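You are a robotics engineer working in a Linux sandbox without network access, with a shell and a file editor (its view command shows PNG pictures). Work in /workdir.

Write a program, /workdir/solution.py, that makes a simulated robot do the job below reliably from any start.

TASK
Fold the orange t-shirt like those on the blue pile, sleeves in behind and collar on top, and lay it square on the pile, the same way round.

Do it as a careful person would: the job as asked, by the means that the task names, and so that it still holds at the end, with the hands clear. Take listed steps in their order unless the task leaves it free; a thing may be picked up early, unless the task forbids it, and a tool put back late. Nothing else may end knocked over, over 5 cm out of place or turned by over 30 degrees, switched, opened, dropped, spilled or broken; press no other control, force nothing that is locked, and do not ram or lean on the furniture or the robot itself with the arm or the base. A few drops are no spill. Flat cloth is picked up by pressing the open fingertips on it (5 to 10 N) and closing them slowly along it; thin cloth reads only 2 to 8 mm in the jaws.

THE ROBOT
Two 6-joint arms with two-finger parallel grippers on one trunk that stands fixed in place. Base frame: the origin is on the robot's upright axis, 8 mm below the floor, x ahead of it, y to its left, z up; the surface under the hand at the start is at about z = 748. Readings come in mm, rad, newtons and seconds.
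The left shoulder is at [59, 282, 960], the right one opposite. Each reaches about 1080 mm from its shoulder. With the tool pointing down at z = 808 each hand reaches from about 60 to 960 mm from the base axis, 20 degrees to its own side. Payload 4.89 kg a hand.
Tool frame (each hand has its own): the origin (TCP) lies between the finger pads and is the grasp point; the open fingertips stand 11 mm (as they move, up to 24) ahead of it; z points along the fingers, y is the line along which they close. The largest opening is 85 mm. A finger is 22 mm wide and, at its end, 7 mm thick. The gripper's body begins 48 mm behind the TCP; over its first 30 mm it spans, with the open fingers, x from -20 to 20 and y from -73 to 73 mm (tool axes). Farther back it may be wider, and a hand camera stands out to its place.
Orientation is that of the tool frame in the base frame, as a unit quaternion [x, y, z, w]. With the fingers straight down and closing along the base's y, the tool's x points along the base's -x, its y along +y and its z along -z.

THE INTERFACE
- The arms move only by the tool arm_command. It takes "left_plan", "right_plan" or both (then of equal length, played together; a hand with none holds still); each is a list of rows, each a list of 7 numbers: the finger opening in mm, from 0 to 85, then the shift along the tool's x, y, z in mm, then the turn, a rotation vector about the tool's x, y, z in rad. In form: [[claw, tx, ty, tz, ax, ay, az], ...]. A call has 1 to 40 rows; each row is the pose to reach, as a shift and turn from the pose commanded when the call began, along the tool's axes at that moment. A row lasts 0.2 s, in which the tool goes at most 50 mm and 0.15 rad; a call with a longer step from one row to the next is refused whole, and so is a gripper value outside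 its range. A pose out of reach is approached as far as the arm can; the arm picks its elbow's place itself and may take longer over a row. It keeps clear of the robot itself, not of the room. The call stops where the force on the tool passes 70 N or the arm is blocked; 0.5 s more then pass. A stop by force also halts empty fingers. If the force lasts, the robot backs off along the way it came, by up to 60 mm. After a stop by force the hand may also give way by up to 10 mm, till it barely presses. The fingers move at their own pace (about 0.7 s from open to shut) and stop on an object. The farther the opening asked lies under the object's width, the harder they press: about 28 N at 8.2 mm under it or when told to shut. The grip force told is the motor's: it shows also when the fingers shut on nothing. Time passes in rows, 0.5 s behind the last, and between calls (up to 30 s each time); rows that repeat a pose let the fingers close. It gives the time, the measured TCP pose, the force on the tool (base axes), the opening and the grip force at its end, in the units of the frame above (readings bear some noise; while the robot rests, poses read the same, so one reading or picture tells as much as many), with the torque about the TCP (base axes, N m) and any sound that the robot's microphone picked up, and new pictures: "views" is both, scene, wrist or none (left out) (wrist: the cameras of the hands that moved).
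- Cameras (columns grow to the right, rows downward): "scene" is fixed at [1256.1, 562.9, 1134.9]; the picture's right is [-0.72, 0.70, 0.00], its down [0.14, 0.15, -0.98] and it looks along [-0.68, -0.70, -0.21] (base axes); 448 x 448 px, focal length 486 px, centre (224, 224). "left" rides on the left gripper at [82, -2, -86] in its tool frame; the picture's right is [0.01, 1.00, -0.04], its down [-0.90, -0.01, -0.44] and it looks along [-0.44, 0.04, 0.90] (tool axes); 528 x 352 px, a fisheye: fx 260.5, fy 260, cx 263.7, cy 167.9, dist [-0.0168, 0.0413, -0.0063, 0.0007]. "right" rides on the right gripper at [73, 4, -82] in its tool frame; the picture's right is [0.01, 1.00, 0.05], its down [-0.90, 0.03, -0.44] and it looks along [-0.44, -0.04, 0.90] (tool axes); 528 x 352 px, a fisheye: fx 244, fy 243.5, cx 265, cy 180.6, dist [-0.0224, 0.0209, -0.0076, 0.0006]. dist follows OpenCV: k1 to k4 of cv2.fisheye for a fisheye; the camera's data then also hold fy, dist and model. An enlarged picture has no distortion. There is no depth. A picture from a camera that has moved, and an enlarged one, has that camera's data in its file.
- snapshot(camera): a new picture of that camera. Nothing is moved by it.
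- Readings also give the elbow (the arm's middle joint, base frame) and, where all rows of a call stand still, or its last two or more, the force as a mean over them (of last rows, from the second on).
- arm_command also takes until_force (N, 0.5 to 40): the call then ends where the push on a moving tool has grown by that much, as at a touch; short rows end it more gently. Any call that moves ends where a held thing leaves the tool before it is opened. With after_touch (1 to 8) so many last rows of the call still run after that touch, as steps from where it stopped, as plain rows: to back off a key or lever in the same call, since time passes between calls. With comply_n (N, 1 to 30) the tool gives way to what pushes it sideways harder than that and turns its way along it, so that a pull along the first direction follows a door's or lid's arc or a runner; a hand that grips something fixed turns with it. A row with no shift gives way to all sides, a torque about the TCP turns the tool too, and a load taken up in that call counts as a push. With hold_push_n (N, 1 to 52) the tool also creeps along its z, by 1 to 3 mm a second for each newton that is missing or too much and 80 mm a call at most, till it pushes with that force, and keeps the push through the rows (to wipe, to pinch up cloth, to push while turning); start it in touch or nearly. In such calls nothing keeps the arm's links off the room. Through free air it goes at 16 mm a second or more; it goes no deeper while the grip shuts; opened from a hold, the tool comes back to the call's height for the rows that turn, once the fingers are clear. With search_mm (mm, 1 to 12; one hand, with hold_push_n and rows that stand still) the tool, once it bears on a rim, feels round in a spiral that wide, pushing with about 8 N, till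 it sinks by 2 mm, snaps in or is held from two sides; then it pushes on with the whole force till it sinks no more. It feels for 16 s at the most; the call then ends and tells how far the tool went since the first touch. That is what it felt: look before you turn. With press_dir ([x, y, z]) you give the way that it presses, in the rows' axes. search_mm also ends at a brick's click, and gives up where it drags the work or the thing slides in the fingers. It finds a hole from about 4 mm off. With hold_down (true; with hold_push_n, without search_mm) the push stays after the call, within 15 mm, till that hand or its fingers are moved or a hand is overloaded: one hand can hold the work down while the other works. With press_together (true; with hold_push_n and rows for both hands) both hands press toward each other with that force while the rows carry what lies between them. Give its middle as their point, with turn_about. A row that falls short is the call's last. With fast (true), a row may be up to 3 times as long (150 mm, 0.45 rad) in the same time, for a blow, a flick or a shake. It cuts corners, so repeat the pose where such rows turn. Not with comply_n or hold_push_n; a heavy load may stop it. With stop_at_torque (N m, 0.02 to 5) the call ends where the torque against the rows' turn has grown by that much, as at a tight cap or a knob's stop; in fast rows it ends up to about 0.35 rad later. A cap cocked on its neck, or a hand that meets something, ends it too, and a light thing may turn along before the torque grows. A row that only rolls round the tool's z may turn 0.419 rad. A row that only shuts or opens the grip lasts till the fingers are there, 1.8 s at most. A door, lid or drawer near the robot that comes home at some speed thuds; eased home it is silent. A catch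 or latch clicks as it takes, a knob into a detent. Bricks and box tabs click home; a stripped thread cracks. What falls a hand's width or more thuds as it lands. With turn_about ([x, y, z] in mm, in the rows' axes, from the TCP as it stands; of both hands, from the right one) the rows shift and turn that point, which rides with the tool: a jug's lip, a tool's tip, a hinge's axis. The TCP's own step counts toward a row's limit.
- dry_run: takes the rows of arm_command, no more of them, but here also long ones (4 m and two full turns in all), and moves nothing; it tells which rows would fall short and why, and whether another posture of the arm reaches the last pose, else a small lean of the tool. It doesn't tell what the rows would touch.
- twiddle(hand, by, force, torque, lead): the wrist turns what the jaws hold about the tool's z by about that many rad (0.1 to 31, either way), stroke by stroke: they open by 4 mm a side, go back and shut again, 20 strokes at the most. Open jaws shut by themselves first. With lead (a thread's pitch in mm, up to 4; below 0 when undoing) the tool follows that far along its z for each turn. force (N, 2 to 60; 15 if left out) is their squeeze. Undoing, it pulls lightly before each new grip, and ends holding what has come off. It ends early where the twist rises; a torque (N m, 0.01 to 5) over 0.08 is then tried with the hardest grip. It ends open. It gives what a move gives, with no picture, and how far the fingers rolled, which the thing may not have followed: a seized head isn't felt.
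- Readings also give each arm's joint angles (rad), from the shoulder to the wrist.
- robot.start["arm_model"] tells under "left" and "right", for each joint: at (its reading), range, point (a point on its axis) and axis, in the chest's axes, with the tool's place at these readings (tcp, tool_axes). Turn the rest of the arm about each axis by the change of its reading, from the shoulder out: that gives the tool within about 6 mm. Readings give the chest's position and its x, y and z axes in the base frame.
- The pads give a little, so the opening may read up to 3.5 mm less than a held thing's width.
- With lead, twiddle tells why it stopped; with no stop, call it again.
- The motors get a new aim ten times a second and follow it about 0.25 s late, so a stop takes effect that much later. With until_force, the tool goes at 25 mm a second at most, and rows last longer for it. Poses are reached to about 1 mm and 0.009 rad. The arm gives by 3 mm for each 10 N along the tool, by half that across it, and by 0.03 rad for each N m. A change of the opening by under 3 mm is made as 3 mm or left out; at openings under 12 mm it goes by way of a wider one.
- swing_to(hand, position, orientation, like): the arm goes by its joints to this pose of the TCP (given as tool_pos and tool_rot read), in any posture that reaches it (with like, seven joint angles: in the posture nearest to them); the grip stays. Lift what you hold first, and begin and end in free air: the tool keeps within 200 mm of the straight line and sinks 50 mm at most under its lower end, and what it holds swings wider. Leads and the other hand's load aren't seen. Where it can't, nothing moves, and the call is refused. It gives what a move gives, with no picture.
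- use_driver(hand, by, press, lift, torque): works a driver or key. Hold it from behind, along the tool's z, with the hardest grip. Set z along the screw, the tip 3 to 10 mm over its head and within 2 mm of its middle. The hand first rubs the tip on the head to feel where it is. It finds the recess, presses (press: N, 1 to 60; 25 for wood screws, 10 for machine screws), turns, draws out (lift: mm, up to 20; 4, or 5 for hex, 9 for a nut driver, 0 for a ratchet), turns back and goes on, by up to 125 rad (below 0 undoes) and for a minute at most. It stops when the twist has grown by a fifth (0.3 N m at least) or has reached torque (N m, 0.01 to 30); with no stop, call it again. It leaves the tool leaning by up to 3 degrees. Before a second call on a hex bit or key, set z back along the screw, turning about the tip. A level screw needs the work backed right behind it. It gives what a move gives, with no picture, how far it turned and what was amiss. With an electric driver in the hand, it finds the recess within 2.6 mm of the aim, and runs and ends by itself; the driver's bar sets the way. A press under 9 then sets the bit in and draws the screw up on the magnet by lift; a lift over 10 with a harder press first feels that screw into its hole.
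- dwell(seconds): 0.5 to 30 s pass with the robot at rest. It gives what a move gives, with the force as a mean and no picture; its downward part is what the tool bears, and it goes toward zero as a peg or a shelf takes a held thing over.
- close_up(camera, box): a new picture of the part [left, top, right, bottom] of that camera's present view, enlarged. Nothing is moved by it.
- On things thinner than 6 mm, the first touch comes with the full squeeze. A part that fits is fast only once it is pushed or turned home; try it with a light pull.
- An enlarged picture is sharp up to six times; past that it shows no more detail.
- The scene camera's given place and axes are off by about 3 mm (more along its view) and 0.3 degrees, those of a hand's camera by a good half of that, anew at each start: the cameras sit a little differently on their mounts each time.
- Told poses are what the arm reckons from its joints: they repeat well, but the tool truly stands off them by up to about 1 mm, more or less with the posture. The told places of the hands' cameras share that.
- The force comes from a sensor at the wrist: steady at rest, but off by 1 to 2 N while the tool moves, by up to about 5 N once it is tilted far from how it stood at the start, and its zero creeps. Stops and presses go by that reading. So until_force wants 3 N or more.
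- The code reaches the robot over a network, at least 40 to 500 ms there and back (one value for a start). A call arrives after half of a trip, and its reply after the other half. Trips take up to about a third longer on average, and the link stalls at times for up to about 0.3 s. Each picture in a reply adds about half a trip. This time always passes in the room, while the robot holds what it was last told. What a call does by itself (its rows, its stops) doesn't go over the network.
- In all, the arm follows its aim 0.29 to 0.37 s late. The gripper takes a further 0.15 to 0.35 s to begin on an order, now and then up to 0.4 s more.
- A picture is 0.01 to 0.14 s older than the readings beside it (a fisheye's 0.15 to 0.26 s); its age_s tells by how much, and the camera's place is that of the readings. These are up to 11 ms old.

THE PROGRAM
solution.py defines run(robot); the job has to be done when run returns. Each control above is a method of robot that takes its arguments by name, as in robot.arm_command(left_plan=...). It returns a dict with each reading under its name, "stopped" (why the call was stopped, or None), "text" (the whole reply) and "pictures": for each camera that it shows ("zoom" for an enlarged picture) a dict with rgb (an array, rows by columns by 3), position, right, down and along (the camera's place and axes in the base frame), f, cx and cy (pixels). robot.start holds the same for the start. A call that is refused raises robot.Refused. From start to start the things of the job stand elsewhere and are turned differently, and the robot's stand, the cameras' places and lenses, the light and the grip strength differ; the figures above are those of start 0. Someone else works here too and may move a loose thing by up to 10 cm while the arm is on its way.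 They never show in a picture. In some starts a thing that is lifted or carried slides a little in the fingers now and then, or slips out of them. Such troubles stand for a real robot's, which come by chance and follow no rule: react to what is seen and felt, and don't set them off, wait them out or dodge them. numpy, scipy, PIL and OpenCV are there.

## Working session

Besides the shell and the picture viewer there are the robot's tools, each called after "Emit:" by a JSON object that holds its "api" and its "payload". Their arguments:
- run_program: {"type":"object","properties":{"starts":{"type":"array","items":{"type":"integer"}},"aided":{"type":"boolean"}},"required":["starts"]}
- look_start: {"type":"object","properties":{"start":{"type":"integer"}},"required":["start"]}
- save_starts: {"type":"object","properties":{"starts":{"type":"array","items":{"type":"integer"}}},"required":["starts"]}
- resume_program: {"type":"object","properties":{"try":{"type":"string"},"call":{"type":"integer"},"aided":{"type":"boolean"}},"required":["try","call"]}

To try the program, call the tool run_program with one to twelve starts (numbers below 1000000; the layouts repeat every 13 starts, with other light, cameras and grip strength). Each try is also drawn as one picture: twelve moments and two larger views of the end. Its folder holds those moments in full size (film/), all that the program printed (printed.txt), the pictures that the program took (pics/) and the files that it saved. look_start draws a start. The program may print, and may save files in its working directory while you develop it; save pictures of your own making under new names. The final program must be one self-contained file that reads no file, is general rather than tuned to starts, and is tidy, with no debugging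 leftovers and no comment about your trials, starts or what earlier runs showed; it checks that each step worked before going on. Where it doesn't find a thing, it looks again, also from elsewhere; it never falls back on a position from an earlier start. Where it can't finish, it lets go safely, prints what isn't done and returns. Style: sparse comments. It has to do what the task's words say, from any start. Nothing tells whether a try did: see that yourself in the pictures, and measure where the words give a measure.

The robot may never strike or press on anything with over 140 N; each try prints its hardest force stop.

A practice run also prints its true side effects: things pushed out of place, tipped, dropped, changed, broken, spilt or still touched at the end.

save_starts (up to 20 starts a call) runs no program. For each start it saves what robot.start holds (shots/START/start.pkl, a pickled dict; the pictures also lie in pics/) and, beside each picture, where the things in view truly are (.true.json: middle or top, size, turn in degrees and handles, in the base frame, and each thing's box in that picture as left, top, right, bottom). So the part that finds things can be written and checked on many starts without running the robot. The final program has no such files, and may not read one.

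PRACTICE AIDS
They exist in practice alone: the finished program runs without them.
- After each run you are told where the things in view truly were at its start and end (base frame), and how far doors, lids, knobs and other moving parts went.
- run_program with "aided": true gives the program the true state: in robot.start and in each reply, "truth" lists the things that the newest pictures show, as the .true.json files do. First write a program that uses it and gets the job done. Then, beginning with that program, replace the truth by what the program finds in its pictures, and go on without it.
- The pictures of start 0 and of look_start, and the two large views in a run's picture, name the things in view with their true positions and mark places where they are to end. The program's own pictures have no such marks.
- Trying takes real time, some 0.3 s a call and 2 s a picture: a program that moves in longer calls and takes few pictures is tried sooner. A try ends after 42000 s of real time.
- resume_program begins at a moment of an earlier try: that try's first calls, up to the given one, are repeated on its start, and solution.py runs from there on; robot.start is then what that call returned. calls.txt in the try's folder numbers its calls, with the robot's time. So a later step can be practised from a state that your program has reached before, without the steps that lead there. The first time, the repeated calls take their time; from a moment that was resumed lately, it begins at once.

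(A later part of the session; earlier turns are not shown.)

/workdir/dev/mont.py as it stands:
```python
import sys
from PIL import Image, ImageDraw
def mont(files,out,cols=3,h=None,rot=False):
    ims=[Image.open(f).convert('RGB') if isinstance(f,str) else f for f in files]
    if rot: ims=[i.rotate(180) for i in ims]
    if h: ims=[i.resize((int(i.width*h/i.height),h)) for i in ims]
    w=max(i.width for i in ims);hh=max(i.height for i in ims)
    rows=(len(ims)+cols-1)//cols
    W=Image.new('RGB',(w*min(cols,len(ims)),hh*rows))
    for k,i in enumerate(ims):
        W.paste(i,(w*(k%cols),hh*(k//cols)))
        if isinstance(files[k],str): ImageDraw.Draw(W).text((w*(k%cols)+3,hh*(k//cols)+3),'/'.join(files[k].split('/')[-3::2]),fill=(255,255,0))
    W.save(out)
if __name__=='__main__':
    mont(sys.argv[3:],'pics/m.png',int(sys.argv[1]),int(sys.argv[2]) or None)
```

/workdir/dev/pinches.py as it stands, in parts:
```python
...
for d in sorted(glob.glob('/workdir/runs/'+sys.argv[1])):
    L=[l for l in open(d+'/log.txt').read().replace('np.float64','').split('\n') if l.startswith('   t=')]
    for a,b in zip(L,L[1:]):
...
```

Emit:
{"api": "run_program", "payload": {"starts": [104,105,106,107,108,109,110,111,112,113,114,116], "aided": true}}

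```text
start 104: the program ran to its end; ended at 490 s after 190 calls; force stops 0; side effects: none; picture: runs/035_start104/film.png
truly, at the start (base frame, mm): orange t-shirt middle [906.0, -282.0, 774.0], its own corners (two of the hem, then the upper outer ends) [[920.0, -295.0, 749.0], [911.0, -229.0, 749.0], [904.0, -187.0, 753.0], [938.0, -375.0, 749.0]], the middle of its top edge [950.0, -176.0, 749.0], 24% lying open; shade ring middle [767.0, 145.0, 757.0], turned 34.0 degrees; enamel shade middle [840.0, 265.0, 761.0], turned -52.0 degrees; shade ring middle [874.0, 114.0, 757.0], turned -17.0 degrees; enamel shade middle [890.0, 436.0, 761.0], turned -10.0 degrees; shade ring middle [999.0, 124.0, 757.0], turned -46.0 degrees; folded blue t-shirt middle [751.0, -605.0, 779.0], turned -101.0 degrees
truly, at the end (base frame, mm): orange t-shirt middle [731.0, -595.0, 803.0], its own corners (two of the hem, then the upper outer ends) [[827.0, -577.0, 799.0], [810.0, -650.0, 791.0], [751.0, -556.0, 809.0], [699.0, -530.0, 799.0]], the middle of its top edge [833.0, -609.0, 791.0], 26% lying open; folded blue t-shirt middle [751.0, -605.0, 779.0], turned -101.0 degrees; folded blue t-shirt middle [760.0, -614.0, 758.0], turned -104.0 degrees
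FINAL far/left [-10.  13.] near/right [14.  7.] size [211. 195.] turn 9 top 41

start 105: the program ran to its end; ended at 425 s after 175 calls; force stops 0; side effects: none; picture: runs/035_start105/film.png
truly, at the start (base frame, mm): orange t-shirt middle [824.0, -248.0, 760.0], its own corners (two of the hem, then the upper outer ends) [[830.0, -265.0, 736.0], [851.0, -202.0, 736.0], [864.0, -162.0, 740.0], [811.0, -346.0, 736.0]], the middle of its top edge [910.0, -172.0, 736.0], 24% lying open; folded blue t-shirt middle [590.0, -539.0, 766.0], turned -130.0 degrees; folded blue t-shirt middle [593.0, -552.0, 745.0], turned -133.0 degrees
truly, at the end (base frame, mm): orange t-shirt middle [570.0, -538.0, 790.0], its own corners (two of the hem, then the upper outer ends) [[654.0, -558.0, 785.0], [611.0, -606.0, 785.0], [630.0, -516.0, 788.0], [568.0, -574.0, 790.0]], the middle of its top edge [663.0, -612.0, 781.0], 27% lying open; folded blue t-shirt middle [590.0, -539.0, 766.0], turned -130.0 degrees; folded blue t-shirt middle [593.0, -552.0, 745.0], turned -133.0 degrees
FINAL far/left [ 4. -5.] near/right [ 9. 10.] size [227. 189.] turn 3 top 35

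start 106: the program ran to its end; ended at 462 s after 167 calls; force stops 0; side effects: none; picture: runs/035_start106/film.png
truly, at the start (base frame, mm): orange t-shirt middle [771.0, 229.0, 768.0], its own corners (two of the hem, then the upper outer ends) [[789.0, 233.0, 744.0], [730.0, 263.0, 744.0], [692.0, 282.0, 748.0], [866.0, 203.0, 743.0]], the middle of its top edge [708.0, 326.0, 744.0], 24% lying open; shade ring middle [575.0, 554.0, 751.0], turned 86.0 degrees; shade ring middle [449.0, 487.0, 751.0], turned 21.0 degrees; shade ring middle [629.0, 621.0, 751.0], turned 16.0 degrees; enamel shade middle [468.0, 665.0, 756.0], turned 78.0 degrees
truly, at the end (base frame, mm): orange t-shirt middle [943.0, -59.0, 797.0], its own corners (two of the hem, then the upper outer ends) [[1021.0, -7.0, 792.0], [1035.0, -48.0, 793.0], [946.0, -22.0, 801.0], [884.0, -27.0, 795.0]], the middle of its top edge [1040.0, -4.0, 786.0], 25% lying open; shade ring middle [449.0, 487.0, 751.0], turned 21.0 degrees; shade ring middle [575.0, 554.0, 751.0], turned 86.0 degrees; enamel shade middle [468.0, 665.0, 756.0], turned 78.0 degrees; folded blue t-shirt middle [956.0, -51.0, 774.0], turned -57.0 degrees; shade ring middle [629.0, 621.0, 751.0], turned 16.0 degrees; folded blue t-shirt middle [969.0, -52.0, 752.0], turned -60.0 degrees
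FINAL far/left [9. 2.] near/right [-0.  7.] size [222. 188.] turn -3 top 35

start 107: the program ran to its end; ended at 392 s after 158 calls; force stops 0; side effects: none; picture: runs/035_start107/film.png
truly, at the start (base frame, mm): orange t-shirt middle [759.0, 43.0, 773.0], its own corners (two of the hem, then the upper outer ends) [[778.0, 43.0, 748.0], [728.0, 87.0, 748.0], [695.0, 114.0, 752.0], [845.0, -5.0, 748.0]], the middle of its top edge [722.0, 152.0, 748.0], 24% lying open; shade ring middle [687.0, 388.0, 756.0], turned -22.0 degrees; shade ring middle [565.0, 413.0, 756.0], turned 20.0 degrees; shade ring middle [801.0, 478.0, 756.0], turned -45.0 degrees; enamel shade middle [648.0, 552.0, 760.0], turned 16.0 degrees; enamel shade middle [569.0, 719.0, 760.0], turned -29.0 degrees; light bar middle [795.0, 737.0, 786.0], turned -69.0 degrees
truly, at the end (base frame, mm): orange t-shirt middle [833.0, -299.0, 802.0], its own corners (two of the hem, then the upper outer ends) [[908.0, -261.0, 801.0], [920.0, -324.0, 798.0], [863.0, -248.0, 805.0], [886.0, -346.0, 805.0]], the middle of its top edge [944.0, -259.0, 793.0], 28% lying open; shade ring middle [565.0, 413.0, 756.0], turned 20.0 degrees; folded blue t-shirt middle [845.0, -293.0, 778.0], turned -78.0 degrees; folded blue t-shirt middle [857.0, -299.0, 757.0], turned -81.0 degrees; enamel shade middle [648.0, 552.0, 760.0], turned 16.0 degrees; shade ring middle [687.0, 388.0, 756.0], turned -22.0 degrees; enamel shade middle [569.0, 719.0, 760.0], turned -29.0 degrees
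FINAL far/left [7. 3.] near/right [6. 4.] size [230. 192.] turn 3 top 37

start 108: the program ran to its end; ended at 401 s after 172 calls; force stops 0; side effects: none; picture: runs/035_start108/film.png
truly, at the start (base frame, mm): orange t-shirt middle [850.0, -173.0, 771.0], its own corners (two of the hem, then the upper outer ends) [[869.0, -177.0, 747.0], [829.0, -124.0, 747.0], [803.0, -90.0, 751.0], [924.0, -239.0, 746.0]], the middle of its top edge [838.0, -58.0, 747.0], 24% lying open; folded blue t-shirt middle [742.0, -498.0, 777.0], turned -95.0 degrees; folded blue t-shirt middle [752.0, -506.0, 755.0], turned -97.0 degrees; shade ring middle [703.0, 231.0, 754.0], turned 40.0 degrees; shade ring middle [776.0, 199.0, 754.0], turned -41.0 degrees
truly, at the end (base frame, mm): orange t-shirt middle [730.0, -493.0, 801.0], its own corners (two of the hem, then the upper outer ends) [[801.0, -502.0, 801.0], [811.0, -530.0, 797.0], [769.0, -468.0, 805.0], [741.0, -417.0, 797.0]], the middle of its top edge [844.0, -513.0, 793.0], 26% lying open; folded blue t-shirt middle [742.0, -498.0, 777.0], turned -95.0 degrees; folded blue t-shirt middle [752.0, -506.0, 755.0], turned -97.0 degrees
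FINAL far/left [6. 7.] near/right [7. 4.] size [196. 223.] turn -86 top 38

start 109: the program ran to its end; ended at 353 s after 148 calls; force stops 0; side effects: none; picture: runs/035_start109/film.png
truly, at the start (base frame, mm): orange t-shirt middle [846.0, -219.0, 767.0], its own corners (two of the hem, then the upper outer ends) [[856.0, -235.0, 742.0], [865.0, -169.0, 743.0], [870.0, -127.0, 747.0], [853.0, -317.0, 742.0]], the middle of its top edge [917.0, -128.0, 743.0], 24% lying open; folded blue t-shirt middle [679.0, -598.0, 772.0], turned -103.0 degrees; folded blue t-shirt middle [688.0, -608.0, 751.0], turned -106.0 degrees; shade ring middle [749.0, 100.0, 750.0], turned -4.0 degrees; enamel shade middle [822.0, 249.0, 754.0], turned -7.0 degrees; shade ring middle [892.0, 147.0, 750.0], turned -66.0 degrees
truly, at the end (base frame, mm): orange t-shirt middle [665.0, -594.0, 796.0], its own corners (two of the hem, then the upper outer ends) [[754.0, -587.0, 795.0], [732.0, -645.0, 794.0], [706.0, -566.0, 810.0], [675.0, -603.0, 794.0]], the middle of its top edge [757.0, -619.0, 784.0], 26% lying open; folded blue t-shirt middle [679.0, -598.0, 772.0], turned -103.0 degrees; folded blue t-shirt middle [688.0, -608.0, 751.0], turned -106.0 degrees
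FINAL far/left [-7.  6.] near/right [4. 8.] size [217. 194.] turn 4 top 36

start 110: the program ran to its end; ended at 372 s after 142 calls; force stops 0; side effects: child tee is still touched; picture: runs/035_start110/film.png
truly, at the start (base frame, mm): orange t-shirt middle [749.0, 13.0, 767.0], its own corners (two of the hem, then the upper outer ends) [[763.0, 0.0, 743.0], [752.0, 66.0, 743.0], [744.0, 107.0, 747.0], [785.0, -79.0, 742.0]], the middle of its top edge [789.0, 120.0, 743.0], 24% lying open; folded blue t-shirt middle [714.0, -375.0, 773.0], turned -98.0 degrees; shade ring middle [713.0, 406.0, 750.0], turned 23.0 degrees; shade ring middle [788.0, 353.0, 750.0], turned 18.0 degrees; folded blue t-shirt middle [724.0, -384.0, 751.0], turned -100.0 degrees; shade ring middle [863.0, 375.0, 750.0], turned 17.0 degrees; enamel shade middle [790.0, 490.0, 755.0], turned -9.0 degrees
truly, at the end (base frame, mm): orange t-shirt middle [789.0, -7.0, 748.0], its own corners (two of the hem, then the upper outer ends) [[1018.0, 59.0, 767.0], [1011.0, -94.0, 754.0], [673.0, 23.0, 759.0], [675.0, 147.0, 756.0]], the middle of its top edge [588.0, -19.0, 743.0], 66% lying open; shade ring middle [788.0, 353.0, 750.0], turned 18.0 degrees; shade ring middle [713.0, 406.0, 750.0], turned 23.0 degrees; shade ring middle [863.0, 375.0, 750.0], turned 17.0 degrees; enamel shade middle [790.0, 490.0, 755.0], turned -9.0 degrees
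Setback: a pose is out of reach
Setback: a pose is out of reach
Setback: a pose is out of reach
Setback: a pose is out of reach
EXC Setback a pose is out of reach ['run:1357', 'put_down:1138', 'let_go:914', 'move:284', '_send2:1393', 'send:309']

start 111: the program ran to its end; ended at 369 s after 159 calls; force stops 0; side effects: none; picture: runs/035_start111/film.png
truly, at the start (base frame, mm): orange t-shirt middle [786.0, 75.0, 775.0], its own corners (two of the hem, then the upper outer ends) [[804.0, 70.0, 750.0], [767.0, 125.0, 750.0], [742.0, 159.0, 754.0], [857.0, 6.0, 750.0]], the middle of its top edge [778.0, 190.0, 750.0], 24% lying open; shade ring middle [721.0, 385.0, 758.0], turned 4.0 degrees; shade ring middle [641.0, 442.0, 758.0], turned -38.0 degrees; shade ring middle [827.0, 419.0, 758.0], turned 1.0 degrees; enamel shade middle [697.0, 543.0, 762.0], turned 50.0 degrees
truly, at the end (base frame, mm): orange t-shirt middle [814.0, -322.0, 804.0], its own corners (two of the hem, then the upper outer ends) [[897.0, -259.0, 803.0], [897.0, -337.0, 798.0], [822.0, -352.0, 798.0], [854.0, -349.0, 805.0]], the middle of its top edge [908.0, -309.0, 792.0], 26% lying open; folded blue t-shirt middle [834.0, -314.0, 780.0], turned -82.0 degrees; shade ring middle [641.0, 442.0, 758.0], turned -38.0 degrees; folded blue t-shirt middle [845.0, -321.0, 759.0], turned -85.0 degrees; enamel shade middle [697.0, 543.0, 762.0], turned 50.0 degrees
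FINAL far/left [-6. 14.] near/right [14.  1.] size [223. 195.] turn 8 top 37

start 112: the program ran to its end; ended at 598 s after 213 calls; force stops 0; side effects: tee pile was pushed out of place; picture: runs/035_start112/film.png
truly, at the start (base frame, mm): orange t-shirt middle [782.0, -23.0, 759.0], its own corners (two of the hem, then the upper outer ends) [[798.0, -33.0, 734.0], [774.0, 30.0, 735.0], [758.0, 69.0, 739.0], [835.0, -106.0, 734.0]], the middle of its top edge [800.0, 90.0, 735.0], 24% lying open; shade ring middle [622.0, 357.0, 742.0], turned 18.0 degrees; shade ring middle [708.0, 350.0, 742.0], turned -30.0 degrees; folded blue t-shirt middle [866.0, -331.0, 764.0], turned -78.0 degrees; folded blue t-shirt middle [878.0, -336.0, 743.0], turned -81.0 degrees; shade ring middle [804.0, 399.0, 742.0], turned -23.0 degrees; enamel shade middle [617.0, 502.0, 746.0], turned 47.0 degrees
truly, at the end (base frame, mm): orange t-shirt middle [829.0, 49.0, 736.0], its own corners (two of the hem, then the upper outer ends) [[1017.0, 257.0, 735.0], [1079.0, -49.0, 748.0], [750.0, -146.0, 754.0], [664.0, 248.0, 751.0]], the middle of its top edge [635.0, 3.0, 735.0], 95% lying open; shade ring middle [804.0, 399.0, 742.0], turned -23.0 degrees; shade ring middle [708.0, 350.0, 742.0], turned -30.0 degrees
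Setback: a pose is out of reach

start 113: the program ran to its end; ended at 511 s after 185 calls; force stops 0; side effects: none; picture: runs/035_start113/film.png
truly, at the start (base frame, mm): orange t-shirt middle [767.0, 367.0, 761.0], its own corners (two of the hem, then the upper outer ends) [[786.0, 367.0, 736.0], [734.0, 408.0, 736.0], [700.0, 434.0, 740.0], [856.0, 323.0, 736.0]], the middle of its top edge [725.0, 474.0, 736.0], 24% lying open; shade ring middle [439.0, 594.0, 744.0], turned -26.0 degrees; shade ring middle [506.0, 643.0, 744.0], turned 59.0 degrees; shade ring middle [564.0, 694.0, 744.0], turned 1.0 degrees; enamel shade middle [376.0, 749.0, 748.0], turned 24.0 degrees; folded blue t-shirt middle [900.0, 48.0, 766.0], turned -58.0 degrees
truly, at the end (base frame, mm): orange t-shirt middle [895.0, 45.0, 789.0], its own corners (two of the hem, then the upper outer ends) [[963.0, 98.0, 791.0], [974.0, 59.0, 785.0], [887.0, 100.0, 797.0], [879.0, 114.0, 786.0]], the middle of its top edge [998.0, 101.0, 778.0], 26% lying open; folded blue t-shirt middle [900.0, 48.0, 766.0], turned -58.0 degrees; folded blue t-shirt middle [913.0, 47.0, 745.0], turned -61.0 degrees
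FINAL far/left [20. -1.] near/right [-5.  0.] size [235. 180.] turn 1 top 38

start 114: the program ran to its end; ended at 537 s after 203 calls; force stops 0; side effects: none; picture: runs/035_start114/film.png
truly, at the start (base frame, mm): orange t-shirt middle [835.0, -235.0, 774.0], its own corners (two of the hem, then the upper outer ends) [[853.0, -242.0, 750.0], [819.0, -184.0, 750.0], [797.0, -148.0, 754.0], [902.0, -308.0, 749.0]], the middle of its top edge [834.0, -120.0, 750.0], 24% lying open; shade ring middle [776.0, 228.0, 757.0], turned -3.0 degrees; shade ring middle [865.0, 158.0, 757.0], turned -7.0 degrees; folded blue t-shirt middle [763.0, -537.0, 780.0], turned -100.0 degrees; folded blue t-shirt middle [772.0, -547.0, 758.0], turned -103.0 degrees; enamel shade middle [858.0, 334.0, 762.0], turned -4.0 degrees
truly, at the end (base frame, mm): orange t-shirt middle [746.0, -537.0, 803.0], its own corners (two of the hem, then the upper outer ends) [[839.0, -498.0, 795.0], [804.0, -604.0, 801.0], [786.0, -506.0, 816.0], [751.0, -549.0, 795.0]], the middle of its top edge [848.0, -558.0, 792.0], 28% lying open; folded blue t-shirt middle [763.0, -537.0, 780.0], turned -100.0 degrees; folded blue t-shirt middle [772.0, -547.0, 758.0], turned -103.0 degrees
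Setback: a pose is out of reach
FINAL far/left [-9. 12.] near/right [ 6. 11.] size [214. 206.] turn 3 top 40

start 116: the program ran to its end; ended at 375 s after 158 calls; force stops 0; side effects: none; picture: runs/035_start116/film.png
truly, at the start (base frame, mm): orange t-shirt middle [913.0, -241.0, 761.0], its own corners (two of the hem, then the upper outer ends) [[928.0, -253.0, 737.0], [914.0, -187.0, 737.0], [905.0, -146.0, 741.0], [951.0, -332.0, 736.0]], the middle of its top edge [950.0, -132.0, 737.0], 24% lying open; shade ring middle [720.0, 101.0, 744.0], turned -57.0 degrees; enamel shade middle [830.0, 182.0, 748.0], turned 2.0 degrees; shade ring middle [838.0, 65.0, 744.0], turned -21.0 degrees; folded blue t-shirt middle [744.0, -615.0, 767.0], turned -99.0 degrees; folded blue t-shirt middle [754.0, -624.0, 745.0], turned -101.0 degrees; enamel shade middle [843.0, 351.0, 748.0], turned 22.0 degrees; shade ring middle [952.0, 80.0, 744.0], turned -22.0 degrees
truly, at the end (base frame, mm): orange t-shirt middle [728.0, -619.0, 790.0], its own corners (two of the hem, then the upper outer ends) [[818.0, -582.0, 791.0], [810.0, -651.0, 787.0], [742.0, -677.0, 786.0], [744.0, -638.0, 794.0]], the middle of its top edge [838.0, -622.0, 779.0], 28% lying open; folded blue t-shirt middle [744.0, -615.0, 767.0], turned -99.0 degrees; folded blue t-shirt middle [754.0, -624.0, 745.0], turned -101.0 degrees
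FINAL far/left [1. 8.] near/right [12. 18.] size [222. 200.] turn 6 top 36
```

```bash
cd /workdir; sed -i "s|'/'.join(files\[k\].split('/')\[-3::2\])|'/'.join(files[k].split('/')[-2:])|" dev/mont.py; python3 dev/mont.py 6 300 runs/035_*/final.png && echo ok
```

```text
ok
```

View /workdir/pics/m.png

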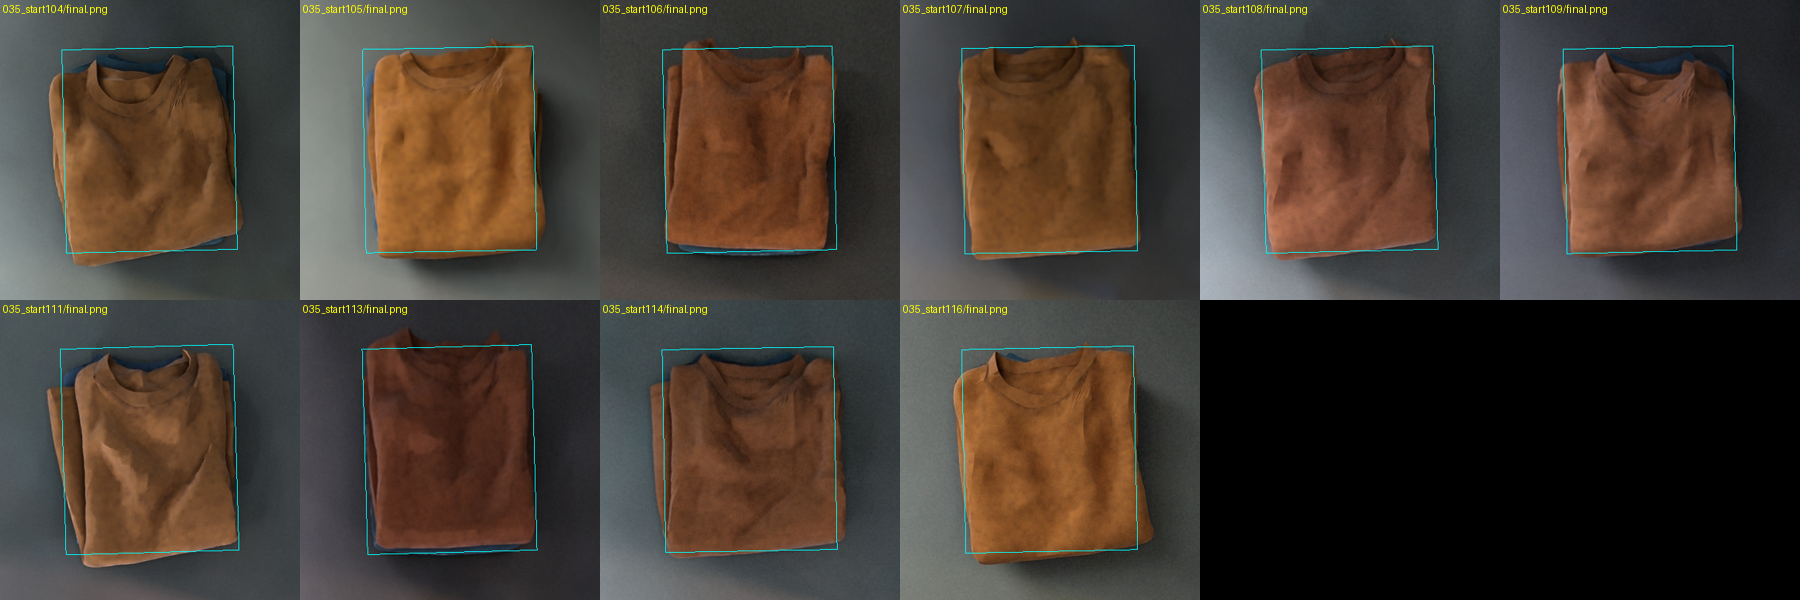

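```bash
cd /workdir; for n in 110 112 114; do echo == $n; grep -m2 -A1 -B2 SETBACK runs/035_start$n/log.txt | sed 's/np.float64//g; s/\.0\b//g; s/, /,/g; s/real=[0-9]* //; s/ e=[0-9.]*//g; s/out of reach,approached as far as the arm can//' | cut -c1-250; done
```

```text
== 110
   t=287.3 n=40 l: [411,82.2,0.5] y=0.05 ln=[0.49,-0.09] F=[-1.1,-0.7,5.6] o=26 r: [105,127.2,0.5] y=0.05 ln=[0.13,-0.11] F=[-0.3,-0.1,3.4] o=26.4 
   t=289.1 n=1 l: [411,82.2,0.5] y=0.05 ln=[0.49,-0.09] F=[-0.9,-0.3,4.1] o=2.3 r: [105,127.2,0.5] y=0.05 ln=[0.13,-0.11] F=[0.5,0,3.9] o=2.9 
   SETBACK a pose is out of reach ['right hand : row 3 (row 3: the arm would meet the other arm; short by 20 mm and 0.017 rad)']
   t=290.7 n=8 l: [411.1,73.4,17] y=0.05 ln=[0.5,-0.05] F=[-1,-0.2,0.3] o=2.3 r: [106.2,119.2,29.2] y=0.06 ln=[0.11,0.08] F=[0.5,0.5,-0.3] o=2.9 
--
MARK [-15,-13,-15,-18,-14][(71.5)]
MARK side
   SETBACK a pose is out of reach ['left hand : row 26 (row 26: the arm would meet the other arm; short by 13 mm and 0.017 rad)']
   t=314.2 n=40 l: [378.5,84.7,138.9] y=0.04 ln=[0.39,-0.04] F=[-1.1,0.3,0.9] o=25.6 r: [106.1,105.6,129.3] y=0.04 ln=[0.11,0.08] F=[-0.1,0.1,-0.1] o=26.4 
== 112
   t=285.5 n=1 l: [427,70.4,0.5] y=-0.05 ln=[0.61,0.09] F=[1.1,1.7,0.6] o=2.2 r: [135,20.4,0.5] y=-0.05 ln=[0.01,0.12] F=[-0.1,0.7,4.3] o=2.9 
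   t=288.5 n=9 l: [429.5,117.9,39.1] y=-0.05 ln=[0.37,-0.13] F=[0.9,0.7,-1.4] o=2.2 r: [141.2,136.8,95.6] y=-0.05 ln=[0,0] F=[-0.4,-0.2,-0.2] o=2.5 
   SETBACK a pose is out of reach ['right hand : row 2 (row 2: the arm would meet the other arm; short by 22 mm and 0 rad)']
   t=290.1 n=8 l: [428.6,134.4,35.6] y=-0.05 ln=[0.37,-0.13] F=[0.8,0.8,-1] o=2.2 r: [141.7,157.6,91.6] y=-0.05 ln=[-0,-0] F=[0.3,0.1,0.3] o=2.5 
== 114
   t=376.2 n=1 l: [96,155,0.5] y=0.19 ln=[0.14,-0.09] F=[0.6,0.2,4.1] o=2.3 r: [397,149,0.5] y=-2.16 ln=[0.41,0.45] F=[-0.8,-1.7,4.3] o=2 
   t=379.8 n=8 l: [117.5,44.1,92.6] y=0.19 ln=[0.13,-0.05] F=[0.3,0.7,0.2] o=2.3 r: [405.8,103.7,37.8] y=-2.16 ln=[0.42,0.34] F=[-0.8,-0.4,0.3] o=2 
   SETBACK a pose is out of reach ['left hand : row 3 (row 3: the arm would meet the other arm; short by 15 mm and 0 rad)']
   t=381.6 n=7 l: [127,-2.8,82.9] y=0.19 ln=[0.25,-0.11] F=[0.6,1.5,-0.7] o=2.3 r: [409.1,80.3,31.6] y=-2.16 ln=[0.42,0.33] F=[-1.1,-0.8,0.4] o=2 
```

```bash
cd /workdir; wc -l src/*.py; cat mk.sh; cat lg.sh
```

```text
   65 src/a_geo.py
   51 src/b_kin.py
  194 src/c_arms.py
  189 src/d_see.py
  163 src/e_shirt.py
  170 src/f_eyes.py
  306 src/g_cloth.py
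  221 src/h_job.py
 1359 total
#!/bin/bash
# usage: mk.sh dev/tX.py  -> solution.py with dev hooks
cd /workdir
cat src/*.py dev/hooks.py "$@" > solution.py
echo -e "\nrun = guarded(run)" >> solution.py
python3 -m py_compile solution.py && rm -rf __pycache__ && wc -l solution.py
#!/bin/bash
# lg.sh run [n]  : non-motion log lines, then the last n motion lines
grep -v "^   t=" /workdir/runs/$1/log.txt | grep -v "^  File\|^    \|^Traceback\|^BENCH\|^$" | sed 's/np.float64//g; s/\.0\b//g' | cut -c1-220
grep "^   t=" /workdir/runs/$1/log.txt | tail -${2:-0} | sed 's/\.0\b//g; s/, /,/g' | cut -c1-220
```

```bash
cd /workdir; cat src/a_geo.py src/b_kin.py
```

```text
"""Spreads the crumpled orange t-shirt face down, folds it and lays it on the blue pile."""
import itertools
from collections import namedtuple

import cv2
import numpy as np
from scipy import ndimage
from scipy.spatial import cKDTree
from scipy.spatial.transform import Rotation as Rot

HANDS = ("left", "right")
OTHER = {"left": "right", "right": "left"}
SIDE = {"left": 1.0, "right": -1.0}
UP = np.array([0.0, 0.0, 1.0])


class Setback(Exception):
    """A step did not work; the job goes on from a fresh look."""


def norm(v):
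    return np.linalg.norm(v, axis=-1)


def unit(v):
    v = np.asarray(v, float)
    return v / (norm(v)[..., None] + 1e-9)


def towards(angle):
    return np.stack([np.cos(angle), np.sin(angle)], -1)


def bearing(v):
    return np.arctan2(v[..., 1], v[..., 0])


def left_of(v):
    return np.stack([-v[..., 1], v[..., 0]], -1)


def wrap(angle, period=2 * np.pi):
    return (angle + period / 2) % period - period / 2


def turned(v, angle):
    return v * np.cos(angle) + left_of(v) * np.sin(angle)


def xyz(p, z):
    p = np.asarray(p, float)
    return np.concatenate([p[..., :2], np.broadcast_to(z, p.shape[:-1])[..., None]], -1)


def project(pic, points):
    d = np.asarray(points, float) - pic["position"]
    x, y, z = d @ pic["right"], d @ pic["down"], d @ pic["along"]
    if pic.get("model") == "fisheye":
        r = np.hypot(x, y) + 1e-9
        t = np.arctan2(r, z)
        scale = t * np.polyval([*pic["dist"][::-1], 1.0], t * t) / r
    else:
        scale = 1 / np.maximum(z, 1e-3)
    return np.stack([pic["cx"] + pic["f"] * x * scale,
                     pic["cy"] + pic.get("fy", pic["f"]) * y * scale], -1)


# ---------------------------------------------------------------- arms

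BASE = {h: np.array([60.0, 420.0 * SIDE[h], 960.0]) for h in HANDS}
UPPER_ARM, FOREARM, OFFSET, WRIST, TOOL, FINGER = 425.0, 392.0, 138.0, 100.0, 242.0, 23.5
# Balls round the fingers (3), camera, gripper (2), wrist (3), forearm (3), elbow (2), upper arm.
RADII = np.array([16, 24, 24, 26, 42, 44, 62, 70, 62, 50, 50, 50, 70, 83, 60.0])


def heading(hand, p):
    """The direction of the arm's plane when its wrist stands over p."""
    d = np.asarray(p, float)[..., :2] - BASE[hand][:2]
    return bearing(d) + SIDE[hand] * np.arcsin(np.minimum(1.0, OFFSET / norm(d)))


def orient(yaw, lean):
    """Fingers down, the camera looking along yaw, then leaned so that they point toward lean."""
    lean = np.asarray(lean, float)
    return Rot.from_rotvec(xyz(-left_of(lean), 0.0)) * Rot.from_euler("z", yaw) * Rot.from_quat([0, 1, 0, 0])


def tip_to_tcp(axes):
    """From the place where the shut fingertips would touch a table to the TCP."""
    x, y, z = axes[..., 0], axes[..., 1], axes[..., 2]
    corner = xyz(8.0 * x * np.tanh(x[..., 2:] / 0.2), 11.0 * abs(x[..., 2]) + 4.0 * abs(y[..., 2]))
    return corner - FINGER * z


def arm_shape(hand, tcp, axes):
    """The balls' middles, and by how many mm the pose lies outside the arm's easy range."""
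    x, y, z = axes[..., 0], axes[..., 1], axes[..., 2]
    wrist = tcp - TOOL * z
    angle = heading(hand, wrist)
    ahead, across = xyz(towards(angle), 0.0), xyz(left_of(towards(angle)), 0.0)
    bend = np.cross(z, across)
    knuckle = wrist - WRIST * unit(bend)
    out = SIDE[hand] * across
    shoulder = BASE[hand] - OFFSET * out
    span = knuckle - shoulder
    length, forward = norm(span), (span * ahead).sum(-1)
    rise = np.arctan2(span[..., 2], forward) + np.arccos(
        np.clip((UPPER_ARM ** 2 + length ** 2 - FOREARM ** 2) / (2 * UPPER_ARM * length), -1, 1))
    elbow = shoulder + UPPER_ARM * (np.cos(rise)[..., None] * ahead + np.sin(rise)[..., None] * UP)
    a, b = knuckle + 127 * out, elbow + 130 * out
    balls = np.stack([tcp + 7 * z, tcp - 45 * z + 30 * y, tcp - 45 * z - 30 * y, tcp + 84 * x - 96 * z,
                      tcp - 90 * z, tcp - 160 * z, wrist, knuckle, a,
                      *(a + k * (b - a) for k in (0.25, 0.5, 0.75)), b, elbow, (elbow + shoulder) / 2], -2)
    roll = np.arctan2((x * across).sum(-1), (y * across).sum(-1))
    excess = [length - 806, 300 - length, 170 - forward, 200 * (0.45 - norm(bend)), 100 * (abs(roll) - 2.85)]
    return balls, np.maximum(excess, 0).sum(0)
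```

```bash
cd /workdir; cat src/c_arms.py
```

```text
Aim = namedtuple("Aim", "tip yaw claw lean dip", defaults=(None,) * 5)
LEANS = np.array(list(itertools.product((-0.2, 0, 0.14, 0.27, 0.39, 0.5, 0.6, 0.7, 0.9, 1.15),
                                        (-0.45, -0.2, 0, 0.2, 0.45))))
PINCH_LEANS = np.array(list(itertools.product(np.linspace(-0.72, 0.72, 13), (-0.07, 0, 0.07, 0.14))))


class Arms:
    """Moves the fingertips in the bench's frame and picks leans that keep the arms clear.

    A leg maps a hand to its Aim; it may also give "step" (mm a row) or "rows" (at least so many).
    An Aim with a dip is a pinch: its jaws roll only as far as that lean, which lowers the outer finger.
    """

    def __init__(self, robot, bench):
        self.robot, self.bench, self.reply = robot, bench, robot.start
        self.claw = {h: float(np.clip(self.opening(h), 0, 85)) for h in HANDS}
        self.sent = {h: self.measured(h) for h in HANDS}
        self.bias = dict.fromkeys(HANDS, 0.0)

    def opening(self, hand):
        return self.reply[hand + "_opening"]

    def holds(self, hand):
        return self.claw[hand] == 0 and self.opening(hand) > 0.6

    def force(self, hand):
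        return np.array(self.reply[hand + "_ft_force"], float)

    def measured(self, hand):
        return np.array(self.reply[hand + "_tool_pos"], float), Rot.from_quat(self.reply[hand + "_tool_rot"])

    def now(self, hand):
        tcp, rot = self.sent[hand]
        axes = rot.as_matrix()
        lean = unit(axes[:2, 2]) * np.arccos(np.clip(-axes[2, 2], -1, 1))
        tip = tcp - tip_to_tcp(axes) - self.bias[hand] * UP
        ahead = heading(hand, tip)
        yaw = ahead + wrap(-(orient(ahead, lean).inv() * rot).as_rotvec()[2])
        return Aim(self.bench.local(tip), yaw - self.bench.angle, self.claw[hand], turned(lean, -self.bench.angle))

    def pose(self, hand, tip, yaw, lean):
        rot = orient(yaw + self.bench.angle, turned(np.asarray(lean, float), self.bench.angle))
        return self.bench.world(tip) + self.bias[hand] * UP + tip_to_tcp(rot.as_matrix()), rot

    def ahead(self, hand, p):
        return heading(hand, self.bench.world(xyz(p, 0.0))) - self.bench.angle

    def spare(self, hand, p):
        """How much farther than p the hand could reach on the bench."""
        return 1045.0 - norm((self.bench.world(xyz(p, 0.0)) - BASE[hand])[..., :2])

    def shape(self, hand, tip, yaw, lean):
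        tcp, rot = self.pose(hand, tip, yaw, lean)
        balls, excess = arm_shape(hand, tcp, rot.as_matrix())
        balls = self.bench.local(balls)
        return balls, excess + self.bench.intrusion(balls[..., 1:, :], RADII[1:])

    def postures(self, hand, aim):
        """The leans that serve the aim, each with the arm's balls, its fault and its effort."""
        effort = 0.0
        if aim.lean is not None:
            lean = np.array([aim.lean], float)
        elif aim.dip is None:
            lean = turned(LEANS, self.ahead(hand, aim.tip))
        else:
            roll = aim.dip @ left_of(towards(aim.yaw))
            lean = turned(PINCH_LEANS * [1, np.copysign(1, roll)] + [0, roll], aim.yaw)
            effort = 60 * PINCH_LEANS[:, 1] ** 2
        return lean, *self.shape(hand, aim.tip, aim.yaw, lean), effort + norm(lean) ** 2 * (1.0 if aim.tip[2] < 70 else 0.3)

    def cost(self, hand, aim):
        _, _, fault, effort = self.postures(hand, aim)
        return (2.0 * fault + effort).min()

    def waypoints(self, legs, at):
        points = []
        for leg in legs:
            goal = {}
            for h in HANDS:
                aim = leg.get(h, Aim())
                goal[h] = Aim(*(a if b is None else b for a, b in zip(at[h][:3], aim)), *aim[3:])
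            count = max(1, *(int(np.ceil(max(norm(goal[h].tip - at[h].tip) / 135,
                                             abs(goal[h].yaw - at[h].yaw) / 0.7))) for h in HANDS))
            for k in np.arange(1, count + 1) / count:
                points.append({**leg, **{h: Aim(at[h].tip + k * (goal[h].tip - at[h].tip),
                                                at[h].yaw + k * (goal[h].yaw - at[h].yaw), goal[h].claw,
                                                *goal[h][3:] if k == 1 else ()) for h in HANDS}})
            at = points[-1]
        return points

    def plan(self, legs, start=None):
        """The waypoints with their leans, the worst fault (mm) that remains on the way, and its cost."""
        start = start or {h: self.now(h) for h in HANDS}
        points = self.waypoints(legs, start)
        before, leans = start, [[np.array([start[h].lean], float) for h in HANDS]]
        total, steps, faults = np.zeros((1, 1)), [], []
        for point in points:
            options, balls, excess, effort, change = [], [], [], [], []
            for h, earlier in zip(HANDS, leans[-1]):
                lean, shape, fault, strain = self.postures(h, point[h])
                way = norm(point[h].tip - before[h].tip) + 0.3 * norm(point[OTHER[h]].tip - before[OTHER[h]].tip)
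                options.append(lean)
                balls.append(shape.reshape(-1, 3).astype(np.float32))
                excess.append(fault)
                effort.append(strain)
                change.append(norm(earlier[:, None] - lean) ** 2 * 150 / (way + 3))
            fault = excess[0][:, None] + excess[1] + np.maximum(-5 - self.gaps(*balls), 0)
            first = total[:, None, :] + change[0][:, :, None]
            second = first.min(0)[:, :, None] + change[1][None]
            total = second.min(1) + effort[0][:, None] + effort[1] + 2.0 * fault
            steps.append((first.argmin(0), second.argmin(1)))
            faults.append(fault)
            leans.append(options)
            before = point
        i, j = np.unravel_index(total.argmin(), total.shape)
        worst = 0.0
        for point, options, fault, (first, second) in list(zip(points, leans[1:], faults, steps))[::-1]:
            worst = max(worst, fault[i, j])
            for h, lean in zip(HANDS, (options[0][i], options[1][j])):
                point[h] = point[h]._replace(lean=lean)
            j = second[i, j]
            i = first[i, j]
        return [start] + points, worst, total.min()

    @staticmethod
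    def gaps(a, b):
        """The least room between the arms, for each posture of the one and of the other."""
        n = len(RADII)
        apart = np.sqrt(np.maximum((a * a).sum(1)[:, None] + (b * b).sum(1) - 2 * a @ b.T, 0))
        gap = (apart.reshape(len(a), -1, n) - RADII.astype(np.float32)).min(2)
        return (gap.reshape(-1, n, gap.shape[1]) - RADII[:, None]).min(1)

    def easiest(self, ways):
        """Of several lists of legs, the one that suits the arms best, or None if none is clear."""
        scored = [(cost, legs) for legs in ways for _, fault, cost in [self.plan(legs)] if fault < 6]
        return min(scored, key=lambda item: item[0])[1] if scored else None

    def rest(self, hand):
        """A place where an idle hand is out of the other's way."""
        for x, y in ((420, 470), (420, 400), (420, 330), (480, 280)):
            tip = xyz(self.bench.local(np.array([x, y * SIDE[hand], 0.0])), 330.0)
            if self.shape(hand, tip, self.ahead(hand, tip), [0.0, 0.0])[1] == 0:
                break
        return Aim(tip, self.ahead(hand, tip))

    def move(self, *legs, then=(), step=45.0, tolerance=12.0, **options):
        """Goes along the legs, leaning so that those of then can follow."""
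        points, fault, _ = self.plan([*legs, *({**leg, "later": True} for leg in then)])
        if fault > tolerance:
            raise Setback(f"the arms have no clear way, by {fault:.0f} mm")
        points, rows = [point for point in points if "later" not in point], []
            gap = min(self.gaps(*(self.shape(h, e[h].tip, e[h].yaw, e[h].lean)[0] for h in HANDS)).min() for e in (a, b))
            count, ways = b.get("rows", 1), []
            for h in HANDS:
                (p, r), (q, s) = (self.pose(h, e[h].tip, e[h].yaw, e[h].lean) for e in (a, b))
                ways.append(norm(q - p))
                count = max(count, norm(b[h].tip - a[h].tip) / b.get("step", step), (r.inv() * s).magnitude() / 0.135)
            # A row is cut short where one arm steps into the room that the other is just leaving.
            count = max(count, max(ways) / 46.5, min(ways) / max(gap + 8, 12))
            count = int(np.ceil(count - 1e-6))
            for k in np.arange(1, count + 1) / count:
                rows.append({h: (*self.pose(h, *(a[h][i] + k * (b[h][i] - a[h][i]) for i in (0, 1, 3))), b[h].claw)
                             for h in HANDS})
        for first in range(0, len(rows), 40):
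            if not self.send(rows[first:first + 40], options):
                return False
        return True

    def send(self, rows, options):
        """Plays the rows. False where a touch that was asked for ended them."""
        plans = {}
        for h in HANDS:
            origin, back = self.sent[h][0], self.sent[h][1].inv()
            plan = np.array([[c, *back.apply(p - origin), *(back * r).as_rotvec()] for p, r, c in (row[h] for row in rows)])
            if np.abs(plan - [self.claw[h], 0, 0, 0, 0, 0, 0]).max() > 1e-3 or (h == "right" and not plans):
                plans[h + "_plan"] = plan.tolist()
        self.reply = self.robot.arm_command(**plans, **options)
        why = self.reply["stopped"] or ("a pose is out of reach" if "out of reach" in self.reply["text"] else "")
        for h in HANDS:
            (p, r, claw), (q, s) = rows[-1][h], self.measured(h)
            if why:
                self.sent[h] = (q, s)
                shut = 0 in (self.claw[h], *(row[h][2] for row in rows)) and self.opening(h) < 14
                self.claw[h] = 0.0 if shut else float(np.clip(self.opening(h), 0, 85))
            else:
                pull = 0.5 if h + "_plan" in plans and self.bench.local(q)[2] > 60 and not self.holds(h) else 0.0
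                self.sent[h] = (p + pull * (q - p), r * Rot.from_rotvec(pull * (r.inv() * s).as_rotvec()))
                self.claw[h] = claw
        if why and not ("until_force" in options and "as much as was asked" in why):
            raise Setback(why)
        return not why
```

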